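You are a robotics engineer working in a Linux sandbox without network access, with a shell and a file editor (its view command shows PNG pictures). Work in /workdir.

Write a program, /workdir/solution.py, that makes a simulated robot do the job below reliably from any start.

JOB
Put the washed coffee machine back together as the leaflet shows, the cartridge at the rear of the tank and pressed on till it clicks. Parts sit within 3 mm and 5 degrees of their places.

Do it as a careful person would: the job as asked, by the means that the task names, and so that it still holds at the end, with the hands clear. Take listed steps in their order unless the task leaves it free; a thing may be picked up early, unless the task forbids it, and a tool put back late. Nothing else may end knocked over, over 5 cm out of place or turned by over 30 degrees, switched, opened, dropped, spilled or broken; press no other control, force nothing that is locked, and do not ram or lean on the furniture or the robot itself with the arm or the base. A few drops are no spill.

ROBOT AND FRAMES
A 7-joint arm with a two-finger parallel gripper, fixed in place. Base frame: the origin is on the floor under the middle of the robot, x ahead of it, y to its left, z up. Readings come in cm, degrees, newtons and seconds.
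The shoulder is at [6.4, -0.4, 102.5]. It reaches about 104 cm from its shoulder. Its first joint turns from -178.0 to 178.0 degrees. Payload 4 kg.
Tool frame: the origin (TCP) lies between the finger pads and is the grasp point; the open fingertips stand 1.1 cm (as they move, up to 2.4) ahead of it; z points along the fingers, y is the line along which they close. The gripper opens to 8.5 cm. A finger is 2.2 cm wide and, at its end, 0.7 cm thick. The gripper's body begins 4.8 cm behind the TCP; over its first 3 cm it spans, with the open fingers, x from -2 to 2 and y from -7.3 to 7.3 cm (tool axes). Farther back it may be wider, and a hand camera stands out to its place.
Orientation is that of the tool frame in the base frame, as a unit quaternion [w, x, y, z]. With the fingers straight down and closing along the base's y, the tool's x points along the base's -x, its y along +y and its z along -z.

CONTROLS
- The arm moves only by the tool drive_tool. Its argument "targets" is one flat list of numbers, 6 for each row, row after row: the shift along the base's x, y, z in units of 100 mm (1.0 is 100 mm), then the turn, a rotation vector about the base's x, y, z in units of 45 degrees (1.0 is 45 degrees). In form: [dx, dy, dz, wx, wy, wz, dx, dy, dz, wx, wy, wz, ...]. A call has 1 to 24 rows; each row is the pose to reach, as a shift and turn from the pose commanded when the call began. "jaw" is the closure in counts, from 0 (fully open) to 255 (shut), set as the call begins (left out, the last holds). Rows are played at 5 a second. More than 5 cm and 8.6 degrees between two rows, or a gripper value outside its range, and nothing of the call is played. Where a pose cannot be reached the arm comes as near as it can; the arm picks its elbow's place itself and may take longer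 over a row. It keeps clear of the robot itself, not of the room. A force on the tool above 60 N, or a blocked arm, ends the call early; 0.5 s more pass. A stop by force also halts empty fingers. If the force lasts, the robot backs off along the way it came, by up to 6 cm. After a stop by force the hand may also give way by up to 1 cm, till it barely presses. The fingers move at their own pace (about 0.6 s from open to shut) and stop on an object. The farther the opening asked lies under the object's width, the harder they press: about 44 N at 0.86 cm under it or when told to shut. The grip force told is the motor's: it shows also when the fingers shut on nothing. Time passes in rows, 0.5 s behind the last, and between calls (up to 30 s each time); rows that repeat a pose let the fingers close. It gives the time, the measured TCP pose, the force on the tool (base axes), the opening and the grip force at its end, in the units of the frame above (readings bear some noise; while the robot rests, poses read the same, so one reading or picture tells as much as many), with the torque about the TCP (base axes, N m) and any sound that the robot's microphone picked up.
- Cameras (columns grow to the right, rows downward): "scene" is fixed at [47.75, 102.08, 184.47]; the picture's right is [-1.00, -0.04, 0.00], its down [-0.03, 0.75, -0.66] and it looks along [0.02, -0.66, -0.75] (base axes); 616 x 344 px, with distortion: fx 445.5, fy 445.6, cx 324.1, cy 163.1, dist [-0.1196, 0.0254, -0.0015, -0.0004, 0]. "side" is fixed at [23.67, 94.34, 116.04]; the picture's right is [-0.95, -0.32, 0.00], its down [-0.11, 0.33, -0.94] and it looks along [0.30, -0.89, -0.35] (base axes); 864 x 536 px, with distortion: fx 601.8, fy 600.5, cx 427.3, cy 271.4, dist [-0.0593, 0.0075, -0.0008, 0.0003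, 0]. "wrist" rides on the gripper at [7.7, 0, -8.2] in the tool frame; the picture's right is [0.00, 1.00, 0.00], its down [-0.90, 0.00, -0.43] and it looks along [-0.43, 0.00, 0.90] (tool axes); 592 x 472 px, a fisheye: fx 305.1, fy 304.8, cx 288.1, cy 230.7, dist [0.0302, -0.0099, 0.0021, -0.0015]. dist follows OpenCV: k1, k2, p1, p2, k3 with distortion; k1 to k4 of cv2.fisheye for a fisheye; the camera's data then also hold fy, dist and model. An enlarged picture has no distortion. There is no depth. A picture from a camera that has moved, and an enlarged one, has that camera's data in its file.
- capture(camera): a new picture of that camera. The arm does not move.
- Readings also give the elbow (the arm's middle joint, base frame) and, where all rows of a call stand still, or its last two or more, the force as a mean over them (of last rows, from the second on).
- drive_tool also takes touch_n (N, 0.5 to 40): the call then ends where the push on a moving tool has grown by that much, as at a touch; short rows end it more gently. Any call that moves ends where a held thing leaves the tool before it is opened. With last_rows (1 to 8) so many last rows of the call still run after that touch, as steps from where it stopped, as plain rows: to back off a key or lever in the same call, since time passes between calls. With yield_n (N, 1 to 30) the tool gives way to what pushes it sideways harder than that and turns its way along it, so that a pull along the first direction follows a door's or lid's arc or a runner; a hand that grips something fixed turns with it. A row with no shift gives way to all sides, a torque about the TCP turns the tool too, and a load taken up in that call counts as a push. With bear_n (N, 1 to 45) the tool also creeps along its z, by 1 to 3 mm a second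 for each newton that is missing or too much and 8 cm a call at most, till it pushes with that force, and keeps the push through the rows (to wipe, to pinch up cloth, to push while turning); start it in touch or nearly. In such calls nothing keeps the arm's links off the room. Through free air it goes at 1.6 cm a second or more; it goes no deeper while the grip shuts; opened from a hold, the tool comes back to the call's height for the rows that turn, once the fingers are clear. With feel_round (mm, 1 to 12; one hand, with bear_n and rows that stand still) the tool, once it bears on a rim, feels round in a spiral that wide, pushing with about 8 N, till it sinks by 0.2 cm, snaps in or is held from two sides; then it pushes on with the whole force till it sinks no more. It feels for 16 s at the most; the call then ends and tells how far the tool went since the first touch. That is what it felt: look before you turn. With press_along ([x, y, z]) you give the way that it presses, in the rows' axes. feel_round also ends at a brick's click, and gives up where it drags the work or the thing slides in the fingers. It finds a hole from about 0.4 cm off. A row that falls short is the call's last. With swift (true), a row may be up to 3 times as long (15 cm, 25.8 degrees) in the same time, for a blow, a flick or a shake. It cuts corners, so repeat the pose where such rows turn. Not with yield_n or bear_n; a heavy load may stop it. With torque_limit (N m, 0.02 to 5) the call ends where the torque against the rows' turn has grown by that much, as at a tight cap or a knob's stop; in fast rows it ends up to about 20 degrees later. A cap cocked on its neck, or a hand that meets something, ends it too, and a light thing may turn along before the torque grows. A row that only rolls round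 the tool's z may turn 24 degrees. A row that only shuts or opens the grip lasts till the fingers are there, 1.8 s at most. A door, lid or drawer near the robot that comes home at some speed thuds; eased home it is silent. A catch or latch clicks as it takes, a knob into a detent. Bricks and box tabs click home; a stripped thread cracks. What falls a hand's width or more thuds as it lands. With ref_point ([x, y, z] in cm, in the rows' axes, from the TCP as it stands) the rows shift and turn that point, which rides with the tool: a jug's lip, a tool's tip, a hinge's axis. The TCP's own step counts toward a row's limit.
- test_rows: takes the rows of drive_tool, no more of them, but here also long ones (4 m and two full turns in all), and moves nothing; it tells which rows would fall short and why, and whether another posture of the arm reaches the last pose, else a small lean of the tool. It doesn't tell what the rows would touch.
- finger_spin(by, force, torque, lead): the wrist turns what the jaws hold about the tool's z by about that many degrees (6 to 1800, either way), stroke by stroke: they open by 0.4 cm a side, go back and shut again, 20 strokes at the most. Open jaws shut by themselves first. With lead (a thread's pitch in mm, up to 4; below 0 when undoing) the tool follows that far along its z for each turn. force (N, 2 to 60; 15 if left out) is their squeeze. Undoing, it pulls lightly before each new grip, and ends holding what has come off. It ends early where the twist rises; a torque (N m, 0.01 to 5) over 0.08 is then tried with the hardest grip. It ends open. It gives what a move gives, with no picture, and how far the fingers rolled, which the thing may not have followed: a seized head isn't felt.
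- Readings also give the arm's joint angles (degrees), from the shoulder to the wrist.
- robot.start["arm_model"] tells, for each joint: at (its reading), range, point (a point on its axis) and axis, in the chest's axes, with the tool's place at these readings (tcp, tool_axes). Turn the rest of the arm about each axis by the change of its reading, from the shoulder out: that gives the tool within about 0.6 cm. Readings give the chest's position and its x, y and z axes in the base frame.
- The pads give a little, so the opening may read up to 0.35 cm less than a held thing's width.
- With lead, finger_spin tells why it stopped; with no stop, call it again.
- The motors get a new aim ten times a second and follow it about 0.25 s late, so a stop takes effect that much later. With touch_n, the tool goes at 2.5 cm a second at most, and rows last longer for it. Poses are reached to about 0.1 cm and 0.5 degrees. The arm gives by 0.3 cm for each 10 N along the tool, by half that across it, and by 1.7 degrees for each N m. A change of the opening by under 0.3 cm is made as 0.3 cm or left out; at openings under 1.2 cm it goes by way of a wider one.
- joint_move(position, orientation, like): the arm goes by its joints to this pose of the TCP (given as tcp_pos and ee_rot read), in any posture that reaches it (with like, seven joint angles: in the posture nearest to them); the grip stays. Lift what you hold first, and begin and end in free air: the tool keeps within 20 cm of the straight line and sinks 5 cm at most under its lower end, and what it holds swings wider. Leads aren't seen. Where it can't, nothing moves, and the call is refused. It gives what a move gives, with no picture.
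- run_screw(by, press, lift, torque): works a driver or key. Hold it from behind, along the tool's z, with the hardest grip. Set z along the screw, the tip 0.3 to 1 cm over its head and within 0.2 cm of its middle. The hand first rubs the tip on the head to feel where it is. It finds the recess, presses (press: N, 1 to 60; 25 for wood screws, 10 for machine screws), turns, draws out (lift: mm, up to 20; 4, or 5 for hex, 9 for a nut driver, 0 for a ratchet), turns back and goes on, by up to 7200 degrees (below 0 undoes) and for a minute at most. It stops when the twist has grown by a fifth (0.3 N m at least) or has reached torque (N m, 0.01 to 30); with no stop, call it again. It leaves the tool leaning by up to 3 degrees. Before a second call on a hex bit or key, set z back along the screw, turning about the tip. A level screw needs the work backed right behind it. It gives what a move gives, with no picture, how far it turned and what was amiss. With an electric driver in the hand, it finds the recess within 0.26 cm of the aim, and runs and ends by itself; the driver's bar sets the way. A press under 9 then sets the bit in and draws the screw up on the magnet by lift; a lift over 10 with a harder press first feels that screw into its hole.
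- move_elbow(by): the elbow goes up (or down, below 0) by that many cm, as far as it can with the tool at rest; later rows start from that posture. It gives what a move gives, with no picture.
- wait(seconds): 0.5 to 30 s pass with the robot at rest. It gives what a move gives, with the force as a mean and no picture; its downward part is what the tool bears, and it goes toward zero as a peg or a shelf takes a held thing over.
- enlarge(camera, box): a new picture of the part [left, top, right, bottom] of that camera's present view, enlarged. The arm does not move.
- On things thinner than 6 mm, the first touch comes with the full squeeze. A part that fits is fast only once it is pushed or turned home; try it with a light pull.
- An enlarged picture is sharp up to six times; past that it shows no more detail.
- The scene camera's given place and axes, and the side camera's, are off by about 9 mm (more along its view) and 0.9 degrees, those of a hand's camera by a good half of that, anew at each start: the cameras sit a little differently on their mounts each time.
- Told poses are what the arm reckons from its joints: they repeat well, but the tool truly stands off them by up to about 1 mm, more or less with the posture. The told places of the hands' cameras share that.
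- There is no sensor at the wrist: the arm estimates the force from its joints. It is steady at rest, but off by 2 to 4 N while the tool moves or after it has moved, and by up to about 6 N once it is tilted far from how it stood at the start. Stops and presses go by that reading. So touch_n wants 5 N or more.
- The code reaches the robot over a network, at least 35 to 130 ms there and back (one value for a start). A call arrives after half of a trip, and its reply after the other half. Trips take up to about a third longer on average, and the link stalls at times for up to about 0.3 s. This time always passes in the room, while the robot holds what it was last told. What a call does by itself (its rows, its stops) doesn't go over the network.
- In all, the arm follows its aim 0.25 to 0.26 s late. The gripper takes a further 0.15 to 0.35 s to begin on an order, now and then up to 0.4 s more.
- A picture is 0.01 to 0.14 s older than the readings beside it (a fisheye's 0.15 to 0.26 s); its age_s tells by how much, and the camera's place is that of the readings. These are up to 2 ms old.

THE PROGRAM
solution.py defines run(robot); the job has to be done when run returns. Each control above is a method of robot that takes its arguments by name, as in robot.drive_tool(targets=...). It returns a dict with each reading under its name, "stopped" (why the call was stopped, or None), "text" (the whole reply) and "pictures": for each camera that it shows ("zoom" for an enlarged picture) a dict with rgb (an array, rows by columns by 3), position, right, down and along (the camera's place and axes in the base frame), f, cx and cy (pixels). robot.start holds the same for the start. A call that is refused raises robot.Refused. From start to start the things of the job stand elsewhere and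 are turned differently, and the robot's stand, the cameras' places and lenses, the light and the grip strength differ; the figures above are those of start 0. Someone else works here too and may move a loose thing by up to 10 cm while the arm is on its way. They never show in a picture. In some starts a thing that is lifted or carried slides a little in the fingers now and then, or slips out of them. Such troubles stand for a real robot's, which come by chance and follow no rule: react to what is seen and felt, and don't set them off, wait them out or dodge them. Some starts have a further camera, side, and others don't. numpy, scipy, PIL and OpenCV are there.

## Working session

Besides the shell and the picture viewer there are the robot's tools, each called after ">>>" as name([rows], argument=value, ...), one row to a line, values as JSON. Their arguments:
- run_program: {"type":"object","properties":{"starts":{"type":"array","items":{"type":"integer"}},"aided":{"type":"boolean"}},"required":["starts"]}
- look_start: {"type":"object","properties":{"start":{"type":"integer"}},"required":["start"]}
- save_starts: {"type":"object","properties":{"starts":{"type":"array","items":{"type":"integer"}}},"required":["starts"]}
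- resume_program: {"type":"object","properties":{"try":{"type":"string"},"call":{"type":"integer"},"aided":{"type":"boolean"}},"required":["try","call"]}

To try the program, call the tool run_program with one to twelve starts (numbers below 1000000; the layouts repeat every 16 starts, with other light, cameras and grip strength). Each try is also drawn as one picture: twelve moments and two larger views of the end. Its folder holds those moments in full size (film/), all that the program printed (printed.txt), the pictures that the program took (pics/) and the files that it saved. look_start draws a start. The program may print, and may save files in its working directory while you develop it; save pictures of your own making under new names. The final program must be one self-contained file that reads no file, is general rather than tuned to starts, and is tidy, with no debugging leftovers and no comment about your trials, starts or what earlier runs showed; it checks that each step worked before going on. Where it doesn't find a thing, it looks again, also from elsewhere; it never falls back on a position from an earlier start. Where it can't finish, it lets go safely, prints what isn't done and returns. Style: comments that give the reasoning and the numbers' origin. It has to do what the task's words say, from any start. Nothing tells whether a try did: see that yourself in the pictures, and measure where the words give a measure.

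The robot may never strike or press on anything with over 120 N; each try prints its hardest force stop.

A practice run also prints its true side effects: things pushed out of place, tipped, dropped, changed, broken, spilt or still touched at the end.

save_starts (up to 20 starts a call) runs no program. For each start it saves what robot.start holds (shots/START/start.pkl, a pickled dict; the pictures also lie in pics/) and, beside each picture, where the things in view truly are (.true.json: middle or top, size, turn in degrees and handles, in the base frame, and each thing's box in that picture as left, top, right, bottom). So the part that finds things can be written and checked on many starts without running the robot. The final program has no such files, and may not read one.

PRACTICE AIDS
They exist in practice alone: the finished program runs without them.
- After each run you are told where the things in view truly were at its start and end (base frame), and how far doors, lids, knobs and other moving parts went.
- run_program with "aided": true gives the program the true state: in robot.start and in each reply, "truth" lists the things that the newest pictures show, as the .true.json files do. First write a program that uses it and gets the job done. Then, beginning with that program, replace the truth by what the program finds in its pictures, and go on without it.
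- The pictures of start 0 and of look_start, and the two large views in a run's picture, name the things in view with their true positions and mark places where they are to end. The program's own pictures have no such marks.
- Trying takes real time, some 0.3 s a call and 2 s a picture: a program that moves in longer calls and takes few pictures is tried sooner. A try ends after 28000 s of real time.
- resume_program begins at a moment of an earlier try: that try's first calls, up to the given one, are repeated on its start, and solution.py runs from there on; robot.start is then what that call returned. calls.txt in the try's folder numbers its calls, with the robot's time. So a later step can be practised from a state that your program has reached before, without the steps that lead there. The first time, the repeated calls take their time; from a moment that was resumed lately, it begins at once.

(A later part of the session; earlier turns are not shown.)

```bash
cd /workdir; cat src/g_look.py
```

```text
from f_plan import *


# ----------------------------------------------------------------------------------------
# Looking about.
# ----------------------------------------------------------------------------------------
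# A thing that is there shows its colour on half its surface or more.
COLOURED = 0.4
# A push that has grown by this much (N) on the way down means that something is in the way.
BUMP = 12.0


def upright(model, pose):
    """A level frame under a body's middle, to turn it about."""
    return shift(*apply(pose, model.middle)[:2], apply(pose, model.points)[:, 2].min())


def offset(model, a, b, turns=1):
    """How far apart two poses of a model are: its middle (cm) and its turn (degrees)."""
    angle = np.linalg.norm(rotvec(a @ inv(b))) if turns else angle_between(a[:3, 2], b[:3, 2])
    return np.linalg.norm(apply(a, model.middle) - apply(b, model.middle)), angle


class Lookout:
    """Carries the hand about, and keeps the scene true to what the wrist camera shows."""

    def __init__(self, robot):
        self.arm = Arm(robot)
        self.scene = Scene(find_table(robot.start['pictures']))
        self.camera = Camera(robot, self.arm.pose, self.scene.table)
        # The part in the hand, the tool's pose in its frame, and the width it is held by.
        self.held, self.grip, self.width = None, None, None
        # Things that have to be looked for, each with the point where it was last.
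        self.lost = {}
        # For each part, its poses in the frames of the holders that it may have slipped into.
        self.holders = {name: {} for name in PARTS}
        # The parts whose ends have been told apart, and whether the hand has met something.
        self.ends_told, self.bumped = set(), False

    # ------------------------------------------------------------------ getting about
    def balls(self, opening=None):
        balls = hand_balls(round(opening or self.arm.opening, 1))
        if self.held:
            points = apply(inv(self.grip), PARTS[self.held].model.surface(200)[0])
            balls = np.concatenate([balls, np.column_stack([points, np.full(len(points), 0.1)])])
        return balls

    def in_hand(self):
        return [(PARTS[self.held].model, self.arm.pose @ inv(self.grip))] if self.held else []

    def feel_held(self):
        """Notices by the fingers' opening that the part has slipped out."""
        if self.held and self.arm.opening < max(self.width - 0.6, 0.08):
            (model, pose), name = self.in_hand()[0], self.held
            self.held, self.lost[name] = None, apply(pose, model.middle)
            raise Trouble(f'the {name} has slipped out of the fingers')

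    @property
    def least(self):
        """How high the hand passes over the bare table. A part is carried low, so that it doesn't
        fall far if it slips. Else the hand stays over the loose parts (12 cm), and till the leaflet
        is found over that too (26 cm)."""
        return self.scene.height + (29 if 'leaflet' not in self.scene.poses else 3 if self.held and not self.lost else 13)

    def travel(self, goal, opening=None, watch=()):
        """Goes up, over and, by feel, down to a pose. Before it goes down it sets the fingers and
        checks that the things in `watch` are still in their places."""
        arm, may_rise = self.arm, True
        hands = [self.balls(width) for width in (np.linspace(arm.opening, opening, 4) if opening else [None])]
        # The arm picks its elbow's place as it rises, so the swing is worked out again up there.
        for legs_left in range(8, -1, -1):
            way = route(arm, self.scene, goal, hands, self.least, may_rise and legs_left, self.held, legs_left > 3)
            if way is None:
                self.scene.failed.append(goal)
                arm.glide(shift(0, 0, 2) @ arm.pose if self.held else arm.pose @ shift(0, 0, -2), touch_n=BUMP)
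                raise Trouble('there is no free way for the arm')
            up, angles, down = way
            if len(up) > 1:
                may_rise = arm.play(paced(up))
            else:
                may_rise = arm.swing(angles, arm.forward(angles[-1:])[0] if down is None else down[0])
            self.feel_held()
            if arm.stopped or not (may_rise or len(up) > 1):
                raise self.bump(goal, f'the arm was stopped on its way: {arm.stopped or "out of reach"}')
            if len(up) == 1 and down is not None:
                break
        if opening:
            arm.open_to(opening)
            if arm.opening > opening + 0.4:
                arm.open_to(arm.opening + 1)
                raise self.bump(goal, 'there is something between the fingers')
        if watch:
            self.confirm(watch)
        if not arm.play([*paced(down), goal] if len(down) > 1 else [goal], touch_n=BUMP):
            self.feel_held()
            arm.glide(shift(0, 0, 2) @ arm.pose)
            raise self.bump(goal, 'the hand met something on its way down')
        self.feel_held()

    def bump(self, goal, message):
        """The trouble of a hand that didn't get to its goal. Things near it are then in doubt."""
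        self.scene.failed.append(goal)
        self.bumped = True
        for name, pose in self.scene.poses.items():
            if name not in self.scene.bases and np.linalg.norm((pose - self.arm.pose)[:2, 3]) < 25:
                self.lose(name)
        return Trouble(message)

    def view(self, middle, radius):
        return self.camera.view(self.arm.pose, self.arm.opening, middle, radius)

    def look_from(self, target, distance, radius, cost):
        """A view of a target from the best place at that distance; `cost` rates poses and lines of sight."""
        opening = None if self.held else FULL_OPENING
        for distance in distance + np.arange(0, 25, 6):
            poses, strain, sights = viewpoints(self.arm, self.scene, self.camera, target, distance, self.balls(opening))
            low = self.scene.too_low(placed(poses, self.balls(opening)), self.least)
            if len(poses):
                best = np.argmin(strain + cost(poses, sights) + low)
                self.travel(poses[best], opening if self.arm.opening < 8 else None)
                return self.view(target, radius)
        raise Trouble('there is no place to look from')

    def look_down(self, target, distance, radius):
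        return self.look_from(target, distance, radius, lambda poses, sights: angle_between(sights, -Z) / 20)

    def look_round(self, target, distance, radius, count):
        """Views from sides, and with turns of the hand, that differ as much as they can."""
        views = []

        def sameness(poses, sights):
            cost = angle_between(sights, -Z) / 40
            if views:
                sides = np.min([angle_between(sights, target - view.pose[:3, 3]) for view in views], 0)
                turns = np.min([angle_between(poses[:, :3, 1], view.tool[:3, 1]) for view in views], 0)
                cost = cost - 2.5 * (np.minimum(sides / 40, 1) + np.minimum(turns / 70, 1))
            return cost

        for _ in range(count):
            views.append(self.look_from(target, distance, radius, sameness))
        return views

    def sweep(self, depth=-9):
        """Five views along the table, that far behind its middle line, and one towards its back."""
        table = self.scene.table
        start = np.sign(apply(inv(table), self.arm.pose[:3, 3])[0] or 1)
        shots = [((start * x, depth, 0), 54, 28, -Z) for x in (44, 22, 0, -22, -44)] + [((5, 15, 8), 62, 45, (0, 0.6, -0.8))]
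        return [self.look_from(apply(table, target), distance, radius, lambda poses, sights: (
            angle_between(sights, table[:3, :3] @ way) / 12 + angle_between(poses[:, :3, 1], table[:3, 0]) / 40))
            for target, distance, radius, way in shots]

    # ------------------------------------------------------------------ finding things
    def guess(self, name, pose=None, loose=1.0):
        """A thing, with what is in it, as it may have moved on the table or in its holder."""
        scene, model = self.scene, PARTS[name].model
        known = scene.poses.get(name, pose)
        pose = known if pose is None else pose
        bodies = [(model, pose)] + [(body, pose @ inv(known) @ place) for body, place in scene.bodies(scene.group(name)[1:])]
        if scene.bases.get(name) == 'block':
            return Guess(bodies, [0.2, 0.2, 0.02, 4, 4, 20 * bool(PARTS[name].turns)], shift(apply(pose, 1.4 * Z)))
        if name in scene.bases:
            return Guess(bodies, [0.3, 0.3, 0.3, 3, 3, 5 * bool(PARTS[name].turns)], upright(model, pose))
        spin = min(8, 50 / model.reach) * loose
        if name == 'scoop' and 'block' in scene.poses and PARTS['block'].model.distance(
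                apply(inv(scene.poses['block']) @ pose, model.points)).min() < 0.3:
            # Its bowl may lie on the block's foot, 0.4 cm up, with the tip of its handle on the table.
            return Guess(bodies, [loose, loose, 0, 3, 3, spin], shift(pose[:3, 3]))
        return Guess(bodies, [loose, loose, 0, 0, 0, spin], upright(model, pose))

    def others(self, name):
        """The bodies that may hide a thing."""
        groups = [part for thing in (name, *self.lost) for part in self.scene.group(thing)]
        return self.scene.bodies(without=groups) + self.in_hand()

    def proof(self, views, guess, others):
        """How much speaks for a fitted guess: 0 unless a view has most of it, and its edges and
        colour are there; else the more, the more of its edges are."""
        model, pose = guess.bodies[0]
        points = apply(pose, model.surface(60)[0])
        if (guess.support < SURE or max(view.shows(points).mean() for view in views) < 0.6
                or colour_support(views, guess.bodies[0], others + guess.bodies[1:]) < COLOURED):
            return 0
        return (guess.support - SEEN) * np.sqrt(guess.count)

    def find(self, name, views, around, radius, rests):
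        """Searches the views for a thing on the table, and enters it in the scene if it is there."""
        scene, part, others = self.scene, PARTS[name], self.others(name)
        model, tried, most, best = part.model, [], 0, None
        for rough in search(views, part, rests, around, radius, scene.table):
            points = apply(rough, model.surface(60)[0])
            if any(np.less(offset(model, rough, other, part.turns), (1.2, 15)).all() for other in tried) or any(
                    np.mean(body.distance(apply(inv(place), points)) < 0) > 0.2 for body, place in others):
                continue
            # The block's ends differ only by what stands in it.
            for pose in rough @ (part.likenesses() if scene.group(name)[1:] else np.eye(4)[None]):
                guess = self.guess(name, pose)
                # A fit that is half way there is given more steps.
                for _ in range(3):
                    before = guess.support
                    fit(views, [guess], others, max(0.9, model.reach / 18))
                    if not max(0.33, before + 0.03) < guess.support < 0.7:
                        break
                proof = self.proof(views, guess, others)
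                if proof > most:
                    most, best = proof, guess.pose
            tried += [rough, guess.pose]
            if len(tried) >= (8 if most else 24):
                break
        if most:
            scene.move(name, best @ inv(scene.poses.setdefault(name, best)))
            self.lost.pop(name, None)
            self.ends_told.discard(name)
        return bool(most)

    def find_in_holder(self, name, views):
        """Checks whether a part is in a place that it was taken from or was being put into."""
        scene = self.scene
        for base, place in self.holders[name].items():
            scene.poses[name], scene.bases[name] = scene.poses[base] @ place, base
            others = self.others(name)
            guess = refine(views, self.guess(name), others, 0.5)
            if self.proof(views, guess, others):
                scene.poses[name] = guess.pose
                del self.lost[name]
                return True
            scene.remove(name)
        return False

    def tell_ends(self, name):
        """Looks at the mark of a part whose ends are much alike, and turns its pose round if need be:
        the tank's white spigot is lighter than its floor, the outlet's nozzle redder than its socket."""
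        model, pose = self.scene.bodies([name])[0]
        channel, clear = {'white': (0, 0.15), 'red': (1, 0.1)}[PARTS[name].mark]
        points, face = model.surface(4000)
        marked = np.flatnonzero(model.colours[face] == PARTS[name].mark)
        points, face = points[marked], face[marked]
        flip = shift(model.middle) @ turn(Z, 180) @ shift(-model.middle)
        middle, distance, eyes = apply(pose, model.middle), 28, []

        def visible(eye, pose):
            local = apply(inv(pose), eye)
            seen = (model.normals[face] @ unit(local - points.mean(0)) > 0.2) & ~model.hides(local, points)
            for body, place in self.others(name):
                seen &= ~body.hides(apply(inv(place), eye), apply(inv(place) @ pose, points))
            return seen

        def hidden(poses, sights):
            ways, index = np.unique(np.round(sights, 2), axis=0, return_inverse=True)
            counts = np.array([min(visible(middle - distance * way, pose @ end).sum() for end in (np.eye(4), flip))
                               for way in ways])
            again = sum(angle_between(sights, middle - eye) < 15 for eye in eyes)
            return 6 * (1 - counts / max(counts.max(), 1))[index] + 3 * again

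        for _ in range(3):
            view = self.look_from(middle, distance, model.reach + 2, hidden)
            eyes.append(view.pose[:3, 3])
            self.refit(name, [view])
            tones_seen = []
            for end in (self.scene.poses[name], self.scene.poses[name] @ flip):
                spots = apply(end, points[visible(eyes[-1], end)])
                spots = spots[view.shows(spots)]
                tones_seen.append(sample(view.tone, view.pixels(spots)[None])[0, :, channel].mean() if len(spots) else np.nan)
            if abs(tones_seen[0] - tones_seen[1]) > clear:
                self.scene.poses[name] = self.scene.poses[name] @ (flip if tones_seen[0] < tones_seen[1] else np.eye(4))
                self.ends_told.add(name)
                return
        raise Trouble(f"the ends of the {name} can't be told apart")

    def refit(self, name, views, spread=0.6):
        """Corrects a thing's pose by these views; tells how far it was off (cm)."""
        guess, before = refine(views, self.guess(name, loose=0.5), self.others(name), spread), self.scene.poses[name]
        if guess.support < SEEN:
            self.lose(name)
            raise Trouble(f'the {name} is not where it was')
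        self.scene.move(name, guess.motion)
        far, angle = offset(PARTS[name].model, before, guess.pose, PARTS[name].turns)
        return far + np.radians(angle) * PARTS[name].model.reach

    def lose(self, name):
        """Marks a thing as lost, and for a part in a holder that one too."""
        scene = self.scene
        for thing in filter(None, (scene.bases.get(name), name)):
            self.lost[thing] = apply(scene.poses[thing], PARTS[thing].model.middle)

    def confirm(self, names):
        """Checks, from where the hand is, those of these things that it has well in view."""
        for name in dict.fromkeys(self.scene.bases.get(name, name) for name in names):
            model, pose = self.scene.bodies([name])[0]
            middle = apply(pose, model.middle)
            local = apply(inv(self.arm.pose @ self.camera.on_tool), middle)
            if angle_between(local, Z) < 40 and self.refit(name, [self.view(middle, model.reach + 3)], 0.8) > 1.2:
                raise Trouble(f'the {name} has been moved')

    def survey(self):
        """Finds all the things, and with them how the camera sits on its mount."""
        scene, middle = self.scene, self.scene.table[:3, 3]
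        scene.poses, scene.bases, self.lost = {}, {}, {}
        views = self.sweep()
        for name in ('leaflet', 'machine'):
            if not self.find(name, views, middle, 70, PARTS[name].rests[:1]):
                self.lost[name] = middle
        self.find_lost()
        close = self.calibrate()
        # The pipe and the tube dry in the block, and are looked for as one with it.
        scene.poses.update(block=np.eye(4), pipe=BLOCK_HOLES['pipe'], tube=BLOCK_HOLES['tube'])
        scene.bases.update(pipe='block', tube='block')
        for name in ['block'] + [name for name in ORDER if name not in scene.bases]:
            if not self.find(name, views, middle, 70, PARTS[name].rests[:1]):
                self.lost[name] = middle
        # All the things together, seen from near and far, give the mount more exactly still.
        names = [name for name in scene.poses if name not in (*scene.bases, *self.lost)]
        guesses = [self.guess(name, loose=0.5) for name in names]
        fit(views + close, guesses, [], 0.25, calibrate=True)
        for name, guess in zip(names, guesses):
            scene.move(name, guess.motion)
        scene.table[2, 3] = scene.poses['machine'][2, 3]
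        edges = Guess([(TABLE_TOP, scene.table)], [2, 2, 0, 0, 0, 2], scene.table)
        fit(views, [edges], scene.bodies(), 2.0)
        if edges.support > SEEN:
            scene.table[:] = edges.pose

    def calibrate(self):
        """Fits the camera's mount to five views of the machine, and returns these."""
        scene = self.scene
        for _ in range(3):
            views = self.look_round(apply(scene.poses['machine'], 8 * Z), 36, 17, 5)
            guess = Guess(scene.bodies(['machine']), [1, 1, 0, 0, 0, 3], scene.poses['machine'])
            fit(views, [guess], [], 0.8, calibrate=True)
            # Had it been moved in between, no one pose would suit nearly all of its edges.
            if guess.support > 0.7:
                scene.table[2, 3] = guess.pose[2, 3]
                scene.poses['machine'] = guess.pose
                return views
            self.camera.mount = np.eye(4)
            self.lost['machine'] = guess.pose[:3, 3]
            self.find_lost()
        raise Trouble("the machine's pictures don't agree with each other")

    def find_lost(self):
        """Looks for each lost thing round its last place, from two sides, then all over the table."""
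        scene = self.scene
        while self.lost:
            name, around = next(iter(self.lost.items()))
            if name in scene.bases:
                around, base = scene.poses[name][:3, 3], scene.bases[name]
                self.holders[name][base] = inv(scene.poses[base]) @ scene.remove(name)
            around, rests = np.r_[around[:2], scene.height], PARTS[name].rests
            views = [self.look_down(around, 38 + PARTS[name].model.reach, 16 + PARTS[name].model.reach)]
            if self.find_in_holder(name, views) or self.find(name, views, around, 14, rests):
                continue
            views = self.look_round(around, 44, 24, 2)
            if self.find_in_holder(name, views) or self.find(name, views, around, 20, rests):
                continue
            if not any(self.find(name, self.sweep(depth), scene.table[:3, 3], 70, rests) for depth in (-14, 6)):
                del self.lost[name]
                scene.remove(name)
                if name != 'leaflet':
                    raise Missing(f'the {name} is nowhere to be seen')
```

```bash
cd /workdir; cat src/f_plan.py src/e_scene.py
```

```text
from e_scene import *


# ----------------------------------------------------------------------------------------
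# Choosing grips. A part has to be held in a way that suits both where it lies and where it is
# to go. Where there is none, it is set down on the way and taken again.
# ----------------------------------------------------------------------------------------
# The open fingers stand this far off each side of a part: three times the camera's usual error.
# Where room is short, as in the machine, less has to do.
GAP, TIGHT_GAP = 0.5, 0.3
# The hand comes in along its fingers from this far, where the camera sees past their tips.
APPROACH = 6.0
# How far the fingertips pass a site, how far it is off the pads' middle line, and the cost of that.
BITES = [(2.0, 0, 0), (1.3, 0, 0.1), (0.8, 0, 0.3), (0.5, 0, 0.7),
         (0.8, 0.5, 0.7), (0.8, -0.5, 0.7), (0.45, 0.6, 1.3), (0.45, -0.6, 1.3), (0.35, 0.8, 2.0), (0.35, -0.8, 2.0)]
# Setting a part down and taking it again costs as much as a poor grip.
REGRIP = 3.0


def opened(width, gap=GAP):
    return min(round(width + 2 * gap, 1), FULL_OPENING)


def hands(openings):
    """The hand's balls for each of these openings."""
    return np.array([hand_balls(round(float(opening), 1)) for opening in openings])


@functools.lru_cache(maxsize=None)
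def grips(name):
    """All the ways to hold a part: tool poses in its frame, their widths and their costs."""
    part, found = PARTS[name], []
    for site in part.sites:
        z = unit(np.cross(site.across, np.cross(-Z if abs(site.across[2]) < 0.9 else X, site.across)))
        poses, costs = zip(*[(frame(site.point, np.cross(y, z), y, z) @ turn(Y, lean)
                              @ shift(side, 0, bite - fingertip(site.width)), site.cost + cost)
                             for y in (site.across, -site.across) for lean in range(0, 360, 10)
                             for bite, side, cost in BITES])
        poses, costs = np.array(poses), np.array(costs)
        # Nothing but the pads may touch the part, neither on the way in nor while they shut.
        for opening, back in [(site.width + 0.4, 0)] + [(opened(site.width), back) for back in (0, 1.5, 3, APPROACH)]:
            balls = placed(poses @ shift(0, 0, -back), hand_balls(round(opening, 1)))
            free = gaps_to(part.model, np.eye(4), balls, 0.3).min(-1) > (0.25 if back else 0.1)
            poses, costs = poses[free], costs[free]
        found.append((poses, np.full(len(poses), site.width), costs))
    return [np.concatenate(column) for column in zip(*found)]


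class Station:
    """A place for a part, in its `base` or on the table; it comes in straight down by `depth`.
    `cost` holds what each grip (a column) costs there in each way that the hand may stand (a
    row). At first that is `extra` and the strain on the arm; `check` adds the nearness of other things."""

    def __init__(self, planner, pose, base=None, depth=0.0, extra=0.0):
        self.planner, self.pose, self.base, self.depth = planner, pose, base, depth
        self.approach, self.gap = (APPROACH / 2, TIGHT_GAP) if base == 'machine' else (APPROACH, planner.gap)
        falls = np.arange(0, planner.part.fall + 0.1, 0.5) if base else [0]
        likenesses = planner.part.likenesses()
        if planner.name == 'pipe' and not base:
            # Its ends are alike, so where it lies either may become its top.
            likenesses = [*likenesses, *(shift(2 * planner.part.model.middle) @ turn(X, 180) @ likenesses)]
        self.ways = [(shift(0, 0, fall) @ pose @ likeness, roll, fall)
                     for likeness in likenesses for roll in planner.rolls for fall in falls]
        self.seated = np.array([fall == 0 for _, _, fall in self.ways])
        tools = np.array([self.tool(way, slice(None)) for way in range(len(self.ways))])
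        _, _, up = np.moveaxis(tools[..., 2, :3], -1, 0)
        tips = tools[..., 2, 3] + up * fingertip(planner.widths) - 1.1 * np.abs(tools[..., 2, 0])
        likely = (up < 0.1) & (tips > planner.scene.height + 0.1)
        tools, arm = tools[likely], planner.arm
        self.cost = np.full(likely.shape, np.inf, np.float32)
        # An upright hand sees and feels best.
        self.cost[likely] = (np.max([arm.strain(poses) for poses in (tools, *self.ends(tools))], 0)
                             + (angle_between(tools[:, :3, 2], -Z) / 60) ** 2 + shunning(tools, planner.scene.failed))
        self.cost += np.array([[(roll / 6) ** 2 + 0.7 * fall + extra] for _, roll, fall in self.ways])
        self.checked = ~np.isfinite(self.cost).any(0)

    def tool(self, way, grip):
        pose, roll, _ = self.ways[way]
        return pose @ self.planner.grips[grip] @ shift(0, 0, 1.5) @ turn(X, roll) @ shift(0, 0, -1.5)

    def ends(self, tools):
        """Where the hand is, clear of the station, without the part and with it."""
        return tools @ shift(0, 0, -self.approach), shift(0, 0, self.depth + 1.2) @ tools

    def check(self, chosen):
        planner = self.planner
        ways, columns = np.nonzero(np.isfinite(self.cost[:, chosen]))
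        columns = chosen[columns]
        tools = np.array([self.tool(way, grip) for way, grip in zip(ways, columns)])
        shut, wide = hands(planner.widths[columns]), hands(opened(w, self.gap) for w in planner.widths[columns])
        back, above = self.ends(tools)
        gaps = np.full(len(tools), 1.5)
        for poses, balls in ((tools, wide), (tools, shut), (tools @ shift(0, 0, -2), wide), (back, wide),
                             (shift(0, 0, self.depth / 2) @ tools, shut), (above, shut)):
            free = gaps > 0.2
            # The table is flat and its height is known well, so the hand may go nearer to it.
            gaps[free] = np.minimum(gaps[free], planner.scene.clearance(
                arm_balls(planner.arm, poses[free], balls[free]), [planner.name], 1.5, table_spare=0.6))
        self.cost[ways, columns] += np.where(gaps > 0.2, 2 * (1 - gaps / 1.5) ** 2, np.inf)
        self.checked[chosen] = True


class Planner:
    """Finds the cheapest way to get a part to its seat, from where it lies or, with `held` (the
    tool's pose in its frame, and the width), from the hand."""

    def __init__(self, arm, scene, name, held=None):
        self.arm, self.scene, self.name, self.part, self.held = arm, scene, name, PARTS[name], held
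        self.grips, self.widths, self.costs = grips(name)
        self.block = scene.poses.get('block')
        if held:
            self.grips, self.widths, self.costs = (
                np.concatenate([[own], rest]) for own, rest in zip((*held, 0), grips(name)))

    def next_step(self, seat, to_seat=True):
        """The station that the hand goes to next, the part's pose and the tool's there, and the
        grip's width. Without `to_seat` a held part is set down in any case."""
        # Rolling the hand about its x gains reach, but the part has to tip as it is taken or let go.
        for self.gap, self.rolls in ((GAP, [0]), (TIGHT_GAP, [0, -2, 2]), (GAP, [0, -4, 4, -8, 8, -14, 14])):
            start = None if self.held else self.present()
            goal = Station(self, seat, 'machine', self.part.depth)
            best = self.cheapest(start, goal, []) if to_seat else (np.inf, None)
            if best[0] > 2.5 * REGRIP:
                best = min(best, self.cheapest(start, goal, self.stopovers(), to_seat), key=lambda plan: plan[0])
            if np.isfinite(best[0]):
                self.total, self.path = best
                station, grip = self.path[0]
                way = np.where(station.seated | bool(self.held), station.cost[:, grip], np.inf).argmin()
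                return station, station.ways[way][0], station.tool(way, grip), self.widths[grip], self.grips[grip]
        raise Trouble(f'no grip gets the {self.name} to its place')

    def present(self):
        base = self.scene.bases.get(self.name)
        return Station(self, self.scene.poses[self.name], base, {'machine': self.part.depth, 'block': BLOCK_DEPTH}.get(base, 0))

    def stopovers(self):
        """Free places on the table in easy reach, and the holes in the block that suit the part."""
        scene, part = self.scene, self.part
        x, y = np.meshgrid(np.arange(-46, 47, 2.0), np.arange(-28, 15, 2.0))
        spots = apply(scene.table, np.column_stack([x.ravel(), y.ravel(), np.ones(x.size)]))
        radius = np.linalg.norm(spots[:, :2] - self.arm.shoulder[:2], axis=1)
        room = np.full(len(spots), 14.0)
        for model, pose in scene.bodies(without=[self.name]):
            room = np.minimum(room, gaps_to(model, pose, np.column_stack([spots, 0 * radius]), 14))
        # The longer a part is carried, the likelier it is to slip on the way.
        here = scene.poses.get(self.name, self.arm.pose)
        carried = sum(np.linalg.norm(spots[:, :2] - pose[:2, 3], axis=1) for pose in (here, scene.poses['machine']))
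        merit = np.where(room > np.linalg.norm(part.model.half[:2]) + 2.5,
                         np.minimum(room, 10) - np.abs(radius - 50) / 3 - carried / 6, -np.inf)
        stations, most = [], merit.max()
        for _ in range(4):
            if not np.isfinite(merit.max()):
                break
            spot = spots[merit.argmax()] - Z
            for rest in part.rests[:part.steady]:
                turns = part.turns if abs(rest[2, 2]) > 0.99 else 1
                if room[merit.argmax()] > np.abs(apply(rest, part.model.points)[:, :2]).max() + 2.5:
                    stations += [Station(self, shift(spot) @ turn(Z, yaw) @ rest, extra=(most - merit.max()) / 4)
                                 for yaw in (np.arange(0, 360 / turns, 45) if turns else [0])]
            merit[np.linalg.norm(spots - spot, axis=1) < 12] = -np.inf
        if self.name in BLOCK_HOLES and 'block' in scene.poses:
            stations += [Station(self, scene.poses['block'] @ BLOCK_HOLES[self.name] @ turn(Z, yaw), 'block', BLOCK_DEPTH)
                         for yaw in (range(0, 360, 30) if part.turns else [0])]
        return stations

    def cheapest(self, start, goal, stopovers, to_seat=True):
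        """The cost and the (station, grip) steps of the best plan with up to two stopovers. Plans
        are made on what is known, and what they rely on is then checked, till one holds."""
        stations = [goal, *stopovers] + [start] * (not self.held)
        first = np.where(np.arange(len(self.grips)) == 0, 0, np.inf)

        def rows(station):
            # Unchecked grips are expected to cost a little more, or all would be checked in turn.
            return np.array([station.cost.min(0), station.cost[station.seated].min(0)]) + 0.7 * ~station.checked

        put, take = table = np.stack([rows(station) for station in stations], 1)
        between = slice(1, 1 + len(stopovers))
        while True:
            # onward[n][s, g]: the cost from bringing the part to station s in grip g, with n stopovers left.
            onward = []
            left = np.r_[0, np.full(len(stopovers), np.inf)]
            for _ in range(3):
                onward.append(put[:len(left)] + self.costs + left[:, None])
                left[1:] = REGRIP + (take[between] + onward[-1].min(0)).min(1)
            if not to_seat:
                onward[-1][0] = np.inf
            path, through = [], []
            here, taking = start, (first if self.held else take[-1])
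            total = np.min(taking + onward[-1].min(0))
            if not np.isfinite(total):
                return np.inf, None
            for ahead in onward[::-1]:
                costs = taking + ahead
                index, grip = np.unravel_index(costs.argmin(), costs.shape)
                for station in filter(None, (here, stations[index])):
                    path.append((station, grip))
                    through.append(costs[index])
                here, taking = stations[index], take[index]
                if here is goal:
                    break
            if all(station.checked[grip] for station, grip in path):
                return total, path
            for (station, grip), costs in zip(path, through):
                if not station.checked[grip]:
                    order = np.argsort(costs)
                    station.check(order[~station.checked[order] & np.isfinite(costs[order])][:16])
                    table[:, stations.index(station)] = rows(station)
from d_arm import *


# ----------------------------------------------------------------------------------------
# Where things are, and ways between them.
# ----------------------------------------------------------------------------------------
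def placed(poses, balls):
    """Balls given in a frame, for each of that frame's poses."""
    centres = balls[..., :3] @ np.swapaxes(poses[..., :3, :3], -1, -2) + poses[..., None, :3, 3]
    return np.concatenate([centres, np.broadcast_to(balls[..., 3:], (*centres.shape[:-1], 1))], -1)


def gaps_to(model, pose, balls, most):
    """How far each ball is from a thing; no more is told than `most`."""
    gaps = np.full(balls.shape[:-1], float(most))
    local = apply(inv(pose), balls[..., :3])
    outside = np.abs(local - model.middle) - model.half
    near = np.maximum(np.maximum(outside[..., 0], outside[..., 1]), outside[..., 2]) - balls[..., 3] < most
    gaps[near] = np.minimum(model.distance(local[near]) - balls[..., 3][near], most)
    return gaps


class Scene:
    """The table and the poses of the things on it. A part in the hand is not among them.
    `bases` tells for parts in the machine or the block which of the two they are in.
    `failed` holds tool poses at which something went wrong."""

    def __init__(self, table):
        self.table, self.poses, self.bases, self.failed = table, {}, {}, []

    @property
    def height(self):
        return self.table[2, 3]

    def group(self, name):
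        """A thing and the parts that are in it."""
        return [name] + [part for part, base in self.bases.items() if base == name]

    def bodies(self, names=None, without=()):
        return [(PARTS[name].model, self.poses[name]) for name in (self.poses if names is None else names)
                if name not in without]

    def move(self, name, motion):
        for part in self.group(name):
            self.poses[part] = motion @ self.poses[part]

    def remove(self, name):
        self.bases.pop(name, None)
        return self.poses.pop(name, None)

    def too_low(self, balls, least):
        """How much each set of balls lacks to be over the height `least`, and over all things within
        10 cm: so far each may have been moved since it was seen. The leaflet stands out of the way."""
        safe = np.full(balls.shape[:-1], least)
        for model, pose in self.bodies(without=['leaflet']):
            top = apply(pose, model.points)[:, 2].max() + 1
            if top > least:
                level = balls[..., :3] * [1, 1, 0] + apply(pose, model.middle) * Z
                outside = np.maximum(np.abs(apply(inv(pose), level) - model.middle) - model.half, 0)
                safe = np.where(np.linalg.norm(outside, axis=-1) < 10 + balls[..., 3], np.maximum(safe, top), safe)
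        return np.max(safe - balls @ [0, 0, 1, -1], -1, initial=0)

    def clearance(self, balls, without=(), most=3.0, table_spare=0.0):
        """The least gap of each set of balls to the table, the room and the things. Walls and a
        counter stand just past the table's ends and back."""
        if not balls.size:
            return np.zeros(balls.shape[:-2])
        x, y, z = np.moveaxis(apply(inv(self.table), balls[..., :3]), -1, 0)
        room = np.minimum(TABLE_HALF[0] - np.abs(x), TABLE_HALF[1] - y) - balls[..., 3]
        gaps = np.minimum(room, (z - balls[..., 3]) * (1 + table_spare))
        flat = balls.reshape(-1, 4)
        low, high = (flat[:, :3] - flat[:, 3:]).min(0), (flat[:, :3] + flat[:, 3:]).max(0)
        for model, pose in self.bodies(without=without):
            middle = apply(pose, model.middle)
            if np.linalg.norm(middle - np.clip(middle, low, high)) < model.reach + most:
                gaps = np.minimum(gaps, gaps_to(model, pose, balls, most))
        return np.minimum(gaps.min(-1), most)


def shunning(poses, failed):
    """An added cost for tool poses within 2 cm and 15 degrees of ones that led to trouble."""
    return sum(2.0 * ((np.linalg.norm(poses[:, :3, 3] - pose[:3, 3], axis=1) < 2)
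                      & (np.sum(poses[:, :3, :3] * pose[:3, :3], (1, 2)) > 1 + 2 * np.cos(np.radians(15))))
               for pose in failed)


def arm_balls(arm, poses, balls):
    """The hand's balls at each pose, and the forearm's, which may pass low over the machine."""
    wrist = arm.wrist(poses)[..., None, :]
    forearm = arm.shoulder + wrist + np.array([[0.2], [0.4], [0.6]]) * (elbow_up(wrist)[0] - wrist)
    forearm = np.concatenate([forearm, np.full((*forearm.shape[:-1], 1), 5.0)], -1)
    return np.concatenate([placed(poses, balls), forearm], -2)


def swing_angles(arm, scene, first, last, kind):
    """Rows of joint angles from first to last, or None if the arm can't go that way. Joints that
    turn evenly take the hand round an 'arc'. 'straight' keeps the TCP on the chord of that;
    'round' is for a hand that swings out too far near an end of the table, and does it over the middle."""
    between = (first + last) / 2
    if kind == 'round':
        between[0] = heading(scene.table[:3, 3] - arm.shoulder)
    angles = np.concatenate([np.linspace(first, between, 21), np.linspace(between, last, 21)[1:]])
    if kind == 'straight':
        poses = arm.forward(angles)
        poses[:, :3, 3] = np.linspace(*poses[[0, -1], :3, 3], len(poses))
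        for row in range(1, len(poses) - 1):
            angles[row] = arm.angles_for(poses[row], angles[row - 1, 4])
        span = np.linalg.norm(arm.wrist(poses), axis=1)
        if (np.abs(np.diff(angles, axis=0)).max() > 15 or np.any(np.abs(angles[:, 4:]) > (130, 116, 170))
                or span.max() > FARTHEST + 0.4 or span.min() < NEAREST):
            return None
    return angles


def route(arm, scene, goal, hands, least, may_rise=True, carrying=False, in_stages=False):
    """A way up, joint angles that swing over, and a way down to a pose. `hands` are the hand's
    balls as its fingers move, which they do before it goes down. It is the lowest route that keeps
    2.5 cm from everything, or as near to that as its ends allow, and that over a distance is
    nowhere too low. `in_stages` it may be only the first stretch of a lower route, with no way
    down. None if no route is free."""
    ends, held = np.array([arm.pose, goal]), [hands[0], hands[0], np.concatenate(hands), hands[-1]]
    lowest = [np.min(placed(pose, balls) @ [0, 0, 1, -1]) for pose, balls in zip(ends, held[1:])]
    lowest[0] = lowest[0] if may_rise else np.inf
    near = np.linalg.norm((goal - arm.pose)[:2, 3]) < 6 and np.linalg.norm(rotvec(goal @ inv(arm.pose))) < 30
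    heights = [0] * bool(near) + list(np.arange(least + 1.5, scene.height + 52, 3))
    kinds = {'straight': 0, 'arc': 0.2, 'round': 0.7} if carrying else {'arc': 0, 'round': 0.5}
    best, stage = (-np.inf, None, 0), None
    for (kind, worse), height in itertools.product(kinds.items(), heights):
        if best[0] > -0.15 - worse:
            break
        up, down = (arm.rise(pose, height - low if height - low > 0.7 else 0) for pose, low in zip(ends, lowest))
        angles = swing_angles(arm, scene, arm.angles if len(up) == 1 else arm.angles_for(up[-1], arm.angles[4]),
                              arm.angles_for(down[-1], arm.posture(goal)[3]), kind)
        if angles is None:
            continue
        over = arm.forward(angles)
        legs = [np.concatenate([leg[:1], paced(leg, 2.0)]) if len(leg) > 1 else leg for leg in (up, over, down[-1:], down[::-1])]
        around = [arm_balls(arm, leg, balls) for leg, balls in zip(legs, held)]
        gaps = np.concatenate([scene.clearance(leg) for leg in around])
        gone = np.linalg.norm(np.concatenate(legs)[:, None, :3, 3] - ends[:, :3, 3], axis=-1)
        spare = gaps - np.minimum(2.5, np.min(gaps[[0, -1]] + 0.1 * gone, 1))
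        if not near:
            spare[len(legs[0]):-len(legs[3])] -= 0.1 * np.concatenate([scene.too_low(leg, least) for leg in around[1:3]])
        if gaps.min() > min(0.3, gaps[0], gaps[-1]) - 0.1 and spare.min() - worse > best[0] + 0.02:
            best = (spare.min() - worse, (up, angles, down[::-1]), height)
        last_free = np.argmax(spare < -0.1) - 1 - len(legs[0])
        if in_stages and kind == 'straight' and not stage and 0 < last_free < len(legs[1]):
            end = legs[1][last_free]
            if np.linalg.norm((end - up[-1])[:2, 3]) > 6 and np.isfinite(arm.strain(end)):
                stage = ((up, angles[:1 + np.linalg.norm(over - end, axis=(1, 2)).argmin()], None), height)
    return stage[0] if stage and stage[1] < best[2] - 4 else best[1]


@functools.lru_cache(maxsize=None)
def sight_frames():
    """Frames whose z looks down at the origin, up to 50 degrees off the vertical, rolled all round."""
    return np.array([turn(radial(side), slant) @ turn(Z, roll) @ FINGERS_DOWN
                     for slant in range(0, 51, 10) for side in range(0, 360 if slant else 1, 30)
                     for roll in range(0, 360, 20)])


def viewpoints(arm, scene, camera, target, distance, balls):
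    """Tool poses that put the target 14 degrees above the middle of the wrist picture, clear of
    the fingers, with their costs and their lines of sight."""
    sights = sight_frames()
    poses = shift(target) @ sights @ shift(0, 0, -distance) @ turn(X, -14) @ inv(camera.on_tool)
    cost = arm.strain(poses) + np.abs(arm.posture(poses)[:, 5]) / 200 + shunning(poses, scene.failed)
    fit_for_it = np.isfinite(cost)
    poses, cost, sights = poses[fit_for_it], cost[fit_for_it], sights[fit_for_it]
    clear = scene.clearance(arm_balls(arm, poses, balls), most=4) >= 4
    return poses[clear], cost[clear], sights[clear, :3, 2]
```

```bash
cd /workdir; cat src/b_parts.py
```

```text
from a_geometry import *


# ----------------------------------------------------------------------------------------
# The parts. All sizes were measured by laying these shapes over close-up pictures, to about
# half a millimetre. A part's z runs up from its underside as it sits in the machine. The
# machine's x runs from its tower to its hot plate; its front, with the switch, faces -y.
# ----------------------------------------------------------------------------------------
class Site:
    """A place to grip: the point between the pads, the line along which they close and the
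    width there. `cost` is what it is worse by than the part's best site."""

    def __init__(self, point, across, width, cost=0.0):
        self.point, self.across, self.width, self.cost = np.array(point, float), unit(across), width, cost


class Part:
    """A model with what is needed to find, hold and fit it.

    downs:   roughly the directions (own axes) on which it can rest, the usual one first
    steady:  on how many of those it may be set down
    turns:   in how many turns about its z it is the same; 0 for a round part
    seat:    its place in the machine's frame
    carrier: the thing that it has to fit closely there
    depth:   how far it has to come straight down onto its seat
    rim:     how high over its seat it stops if it misses that
    fall:    how far it may slide by itself, if the hand has no room to go along
    play:    how far it can shift (cm), lean and turn (degrees) in its seat
    mark:    for a part whose ends look much alike, the colour that tells them apart
    loose:   whether it has room to be centred in its carrier after it has gone in
    """

    def __init__(self, solids, hull=None, downs=(-Z,), steady=1, turns=1, seat=(0, 0, 0), carrier='machine',
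                 depth=0.0, rim=None, fall=0.0, play=(0.1, 1, 1.5), mark=None, loose=False, sites=()):
        self.model, self.turns, self.play, self.mark, self.sites = Model(solids, hull), turns, play, mark, sites
        self.seat, self.carrier, self.steady, self.loose = shift(seat), carrier, steady, loose
        self.depth, self.rim, self.fall = depth, rim or depth, fall
        self.rests = [self.rest(unit(down)) for down in downs]

    def rest(self, down):
        """Its pose on the face of its convex hull that is nearest to `down`, centred on the origin."""
        normals = ConvexHull(self.model.points).equations[:, :3]
        down = normals[np.argmax(normals @ down)]
        axis = np.cross(down, -Z)
        pose = turn(unit(axis) if np.linalg.norm(axis) > 1e-6 else X, angle_between(down, -Z))
        points = apply(pose, self.model.points)
        middle = (points.min(0) + points.max(0)) / 2
        return shift(-middle[0], -middle[1], -points[:, 2].min()) @ pose

    def likenesses(self):
        """The turns about its z that leave it the same; every 15 degrees for a round part."""
        return np.array([turn(Z, a) for a in np.linspace(0, 360, self.turns or 24, endpoint=False)])


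def radial(angle):
    return turn(Z, angle)[:3, 0]


TOWER, POST, PLATE = shift(-8.5, 0, 0), shift(-3, 0, 0), shift(5, 0, 0)
SCOOP_SOCKET = shift(-2.2, -5.2, 0)
BOWL = shift(0, 0, 7.7) @ turn(X, 90)
JUG_HANDLE = [(4.2, 0, 7.3), (6.6, 0, 7.31), (7.6, 0, 6.6), (7.69, 0, 5.5), (7.41, 0, 2.0)]
# The holes of the drying block. The tube's, once it is free, takes the scoop's handle with room to spare.
BLOCK_HOLES = {'pipe': shift(-7, 0, 0.4), 'tube': shift(0, 0, 0.4), 'scoop': shift(0, 0, 0.4)}
BLOCK_DEPTH = 2.8
# The leaflet is an A3 sheet that leans back, printed with five by three frames.
SHEET = shift(0, -7.5, 0.45) @ turn(X, 60)

PARTS = {
    'machine': Part([
        Box(12.5, 7, (0.25, 2.65), 'dark', 0.45),
        Box(3.6, 6.2, (2.25, 11), 'steel', 0.4, TOWER),
        *walls(3.0, 5.6, (11, 11.88), 0.5, 'dark', 0.15, TOWER),
        Box((-4.9, -1.4), 2.4, (2.25, 14), 'dark', 0.2),
        Box(0.7, 1.5, (13.6, 17), 'steel', 0.2, POST),
        ring(4.75, 5.3, 2.65, 3.1, 'dark', PLATE),
        Lathe([(0.46, 2.65), (0.9, 2.65), (0.9, 5.55), (0.55, 5.55), (0.46, 5.46)], 'dark', SCOOP_SOCKET),
        Box((-10, -7.8), (-7.4, -6.9), (0.7, 1.7), 'red', 0.1)]),
    'block': Part([
        Box(9.5, 3, (0, 0.42), 'white'), Box(9.5, 2, (0.3, 3.2), 'white')], turns=2),
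    'leaflet': Part(
        [Box((x - 4, x + 4), (y + 0.05, y + 8.67), (-0.1, 0), 'paper', 0, SHEET)
         for x in np.arange(-2, 3) * 8.1 for y in 0.75 + np.arange(3) * 8.72]
        + [Box(21, (0, 29.7), (-0.4, -0.05), 'paper', 0, SHEET)],
        hull=[Box(21, (-0.5, 29.7), (-1, 0.5), place=SHEET), Box(21, (0, 11), (0, 13))], downs=()),

    'tank': Part(
        [*walls(2.65, 5.25, (0, 10), 0.25, 'teal', 0.12), Box(2.7, 5.3, (0.01, 0.35), 'teal'),
         Lathe([(0.65, 0.35), (1.05, 0.35), (1.05, 2.5), (0.8, 2.5), (0.65, 2.35)], 'dark'),
         rod(0.6, 0.35, 1.2, 'white', 0.12, shift(0, 3.2, 0))],
        downs=(-Z, X, -X, Y, -Y, Z), seat=(-8.5, 0, 11), depth=0.9, play=(0.1, 0, 1), mark='white',
        sites=[Site((0, 0, 9.2), X, 5.8)]
        + [Site((0, y, z), X, 5.8, 1.0) for y in (-3.5, 3.5) for z in (9.2, 5, 1.5)]
        + [Site((0, y, 9.2), Y, 0.25, 2.5) for y in (-5.375, 5.375)]
        + [Site((x, 0, 9.2), X, 0.25, 2.5) for x in (-2.775, 2.775)]),
    'cartridge': Part(
        [rod(1.3, 0, 5.17, 'white', 0.19), rod(0.65, 5.0, 8.7, 'blue', 0.1)],
        downs=(X, -Z), steady=2, turns=0, seat=(-8.5, 3.2, 11.35), carrier='tank', depth=9.7, play=(0.03, 5, 0),
        sites=[Site((0, 0, 8.1), Y, 1.3), Site((0, 0, 6.8), Y, 1.3, 0.5),
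               Site((0, 0, 4.2), Y, 2.6), Site((0, 0, 2.8), Y, 2.6)]),
    'pipe': Part(
        [rod(0.6, 0, 11.7, 'steel', 0.15)],
        downs=(X,), turns=0, seat=(-8.5, 0, 11.35), carrier='tank', depth=9.7, rim=2.15, play=(0.05, 3, 0),
        sites=[Site((0, 0, 11), Y, 1.2), Site((0, 0, 8.5), Y, 1.2, 0.5), Site((0, 0, 6), Y, 1.2, 0.5)]),
    'tank lid': Part(
        [Box(2.9, 5.5, (0.55, 0.83), 'dark'), Box(2.52, 5.13, (0, 0.55), 'dark'),
         ring(0.73, 1.0, 0.55, 0.831, 'dark')]
        + [Box(0.58, (s * 2.23, s * 4.58), (0.6, 2.44), 'dark', 0.16) for s in (-1, 1)],
        downs=(-Z, Z, (0.57, 0, 0.82)), turns=2, seat=(-8.5, 0, 20.45), carrier='tank', depth=2.7, rim=0.55,
        play=(0.13, 0, 1.5), loose=True,
        sites=[Site((0, 3.4, 2.0), X, 1.16), Site((0, 3.4, 2.0), Y, 2.35, 1.0),
               Site((0, 3.5, 0.69), X, 5.8, 3.0)]),
    'jug': Part(
        [Lathe([(0, 0), (4.6, 0), (4.6, 5.16), (3.7, 7.15), (0, 7.15)], 'glass'),
         ring(3.63, 3.73, 7.19, 7.96, 'dark'), Box((3.7, 4.28), 0.58, (6.84, 7.87), 'dark')]
        + [rod(0.58, 0, np.linalg.norm(np.subtract(b, a)), 'dark', 0, along(a, b))
           for a, b in zip(JUG_HANDLE, JUG_HANDLE[1:])],
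        downs=(-Z, Z, (0.52, 0.85, 0), (0.52, -0.85, 0)), seat=(5, 0, 2.65), depth=1.0, rim=0.45,
        play=(0.15, 0, 5),
        sites=[Site((0, 0, 7.65), radial(a), 7.46, abs(a - 90) / 100) for a in range(30, 151, 15)]
        + [Site((6.9, 0, 6.9), Y, 1.16, 3.0), Site((7.6, 0, 4), Y, 1.16, 3.0)]),
    'jug lid': Part(
        [Lathe([(0.56, 0), (3.09, 0), (3.09, 0.75), (3.8, 0.75), (3.8, 1.1), (1.6, 1.1), (1.6, 2.2),
                (0.72, 2.2), (0.56, 2.04)], 'dark')],
        downs=(-Z, Z, (0.45, 0, 0.89)), turns=0, seat=(5, 0, 9.9), depth=0.8, play=(0.4, 0, 0),
        sites=[Site((0, 0, 1.9), Y, 3.2), Site((0, 0, 0.92), Y, 7.6, 3.0), Site((3.0, 0, 0.55), Z, 1.1, 3.0)]),
    'tube': Part(
        [rod(0.49, 0, 7.56, 'red', 0.1),
         Lathe([(0.39, 7.56), (1.1, 7.56), (1.1, 8.5), (0.7, 8.5), (0.39, 8.23)], 'red')],
        downs=((1, 0, -0.08), Z), turns=0, seat=(5, 0, 4.55), carrier='jug lid', depth=7.6, fall=1.0,
        sites=[Site((0, 0, 8.3), Y, 2.2), Site((0, 0, 5.2), Y, 0.98, 0.5)]),
    'bracket': Part(
        [*walls(0.74, 1.55, (0, 2.78), 0.37, 'dark'), Box((1.1, 4.5), 1.57, (0, 0.79), 'dark'),
         Lathe([(3.11, 0), (4.3, 0), (4.3, 0.79), (3.23, 0.79), (3.11, 0.67)], 'dark', shift(8, 0, 0))],
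        downs=(-Z, (0.18, 0, 1), (-0.3, 1, 0), (-0.3, -1, 0)), seat=(-3, 0, 14), depth=3.0,
        sites=[Site((0, 0, 2.1), Y, 3.84), Site((0, 0, 2.1), X, 2.22, 0.5), Site((2.6, 0, 0.55), Y, 3.14, 1.5)]
        + [Site((8, 0, 0.55) + 3.7 * radial(a), radial(a), 1.3, 3.0) for a in range(-135, 136, 45)]
        + [Site((8, 0, 0.4) + 3.7 * radial(a), Z, 0.79, 3.0) for a in (-90, 0, 90)]),
    # The bracket sags by a degree on its post, so what it carries sits 0.13 cm low.
    'basket': Part(
        [Lathe([(0, 0), (2.79, 0), (3.02, 1.42), (3.73, 1.42), (4.51, 6), (4.21, 6), (3.46, 1.7),
                (2.7, 1.7), (2.7, 0.41), (0, 0.41)], 'brown')],
        downs=(-Z, Z, (1, 0, -0.17)), turns=0, seat=(5, 0, 13.27), carrier='bracket', depth=1.6,
        # Flat pads on the curved wall stand 0.15 cm wider than it is thick.
        sites=[Site((4.2, 0, 5.5), (0.986, 0, -0.168), 0.45), Site((0, 0, 0.8), Y, 5.85, 2.0)]),
    'mesh': Part(
        [Lathe([(0, 0), (2.2, 0), (3.54, 4.31), (3.7, 4.31), (3.7, 4.61), (3.45, 4.61), (2.1, 0.22),
                (0, 0.22)], 'gold'),
         rod(0.29, 0.2, 3.1, 'dark'), rod(0.7, 3.02, 4.72, 'dark', 0.1)],
        downs=(-Z, Z, (1, 0, -0.35)), turns=0, seat=(5, 0, 13.67), carrier='basket', depth=5.7, rim=1.3,
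        play=(0.2, 1, 0), loose=True,
        sites=[Site((0, 0, 4.3), Y, 1.4), Site((0, 0, 4.46), Y, 7.4, 2.0),
               Site((3.35, 0, 4.2), (0.955, 0, -0.297), 0.5, 3.0)]),
    'basket lid': Part(
        [Lathe([(0.7, 0), (3.9, 0), (3.9, 0.59), (4.6, 0.59), (4.6, 0.8), (1.18, 0.88), (1.18, 3.7),
                (0.83, 3.7), (0.7, 3.57)], 'dark')],
        downs=(-Z, (0.64, 0, 0.77), Z), turns=0, seat=(5, 0, 18.68), depth=0.7, rim=0.6, play=(0.3, 1, 0),
        sites=[Site((0, 0, 3.1), Y, 2.36), Site((3.6, 0, 0.4), Z, 0.8, 3.0)]),
    # The scoop stands on the tip of its handle with the bowl open to the front.
    'scoop': Part(
        [rod(0.4, 0, 6.56, 'white', 0.1), Lathe([(0, -0.9), (1.1, -0.9), (1.6, 0.9), (0, 0.9)], 'white', BOWL)],
        downs=(-Y, Y, (1, 0.28, -0.16), (-1, 0.28, -0.16)), steady=2, seat=(-2.2, -5.2, 2.65), depth=3.0, fall=2.0,
        play=(0.06, 3, 8),
        sites=[Site((0, 0, 8.75), Y, 1.8)]
        + [Site((0, 0, z), across, 0.8, 0.5 + (z < 3)) for z in (1.0, 2.0, 3.0, 3.8, 4.6) for across in (X, Y)]),
    'outlet arm': Part(
        [Box((-1.1, 14.6), 1.1, (1.18, 2.4), 'steel', 0.32), ring(0.65, 1.07, 0, 1.18, 'dark'),
         Lathe([(0, 0), (0.52, 0), (0.52, 0.57), (1.06, 0.57), (1.06, 1.18), (0, 1.18)], 'red', shift(13.5, 0, 0))],
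        downs=(-Z, Z, Y, -Y), seat=(-8.5, 0, 21.9), carrier='pipe', depth=1.3, mark='red', loose=True,
        sites=[Site((x, 0, 2.0), Y, 2.2, abs(x - 6.75) / 6) for x in (2.5, 6.75, 11)]
        + [Site((6.75, 0, 1.79), Z, 1.22, 1.0)]),
}
# These two stand on feet and a prop that their models leave out.
PARTS['machine'].rests = PARTS['leaflet'].rests = [np.eye(4)]

# The leaflet's steps. Its last picture shows both the scoop and the outlet arm.
ORDER = ['tank', 'cartridge', 'pipe', 'tank lid', 'jug', 'jug lid', 'tube', 'bracket', 'basket', 'mesh',
         'basket lid', 'scoop', 'outlet arm']

# The table's top is 120 x 70 cm. Its frame lies in the middle of the top, y away from the robot.
TABLE_HALF = np.array([60.0, 35.0])
TABLE_HEIGHT = 74.0
TABLE_TOP = Model([Box(*TABLE_HALF, (-0.01, 0))])


# ----------------------------------------------------------------------------------------
# The hand, in the tool's frame: the gripper's linkage, its body, the camera and the wrist.
# ----------------------------------------------------------------------------------------
FULL_OPENING = 8.5


def fingertip(opening):
    """How far the fingertips stand ahead of the TCP: they swing on links of 5.75 cm."""
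    return np.sqrt(5.75 ** 2 - (opening / 2 - 0.57) ** 2) - 3.3


def hand_solids(opening):
    half, tip, share = opening / 2, fingertip(opening), opening / FULL_OPENING
    knuckle, heel = (half + 0.75, tip - 4.45), (half + 2.55, tip - 5.1)
    elbow = (5.55 + 0.9 * share, -6.4 - 2.4 * share)

    def link(a, b, length, width, thickness):
        place = shift(0, *np.add(a, b) / 2) @ turn(X, np.degrees(np.arctan2(a[0] - b[0], b[1] - a[1])))
        return Box(width, thickness, length / 2 + thickness, place=place)

    finger = [Box(1.1, (half, half + 0.7), (tip - 3.75, tip)),
              Box(1.1, (half + 0.4, half + 1.3), (tip - 4.2, tip - 0.65)),
              link(knuckle, heel, 1.9, 1.5, 0.65), link((1.32, -7.75), knuckle, 5.75, 1.95, 0.65),
              link(heel, elbow, 4.6, 1.5, 0.8), link(elbow, (3.06, -8.35), 3.2, 1.5, 0.9)]
    other = [Box(*box.half, place=turn(Z, 180) @ box.place) for box in finger]
    return finger + other + [Box(2.0, 2.2, (-8.9, -4.9)), Box((-5.3, -3), 1.6, (-12, -8)),
                             Box((3, 9.8), 1.3, (-11.6, -8.2)), Box((3, 7.7), 4.6, (-16.2, -13.6))]


@functools.lru_cache(maxsize=None)
def finger_model(opening):
    """The fingers, which hide things from the wrist camera."""
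    return Model(hand_solids(opening)[:12])


@functools.lru_cache(maxsize=None)
def hand_balls(opening):
    """Balls (x, y, z, radius) that fill the hand and the wrist, for quick tests against things."""
    half, tip = opening / 2, fingertip(opening)
    # Balls leave corners out, so those of the fingertips are added as points.
    balls = [(x, s * y, tip, 0) for x in (-1.1, 1.1) for y in (half + 0.1, half + 0.7) for s in (-1, 1)]
    for box in hand_solids(opening):
        radius = box.half.min()
        spans = [np.linspace(-h, h, 1 + int(np.ceil(h / radius - 1e-6))) for h in box.half - radius]
        centres = apply(box.place, np.stack(np.meshgrid(*spans), -1).reshape(-1, 3))
        # The larger bodies are known less exactly than the fingers and get some room to spare.
        balls += [(*centre, radius + 0.3 * (radius > 1)) for centre in centres]
    balls += [(0, 0, -11.2, 4.3)] + [(0, 0, z, 4.8) for z in np.arange(-14.5, -33, -4)]
    return np.array(balls)
```

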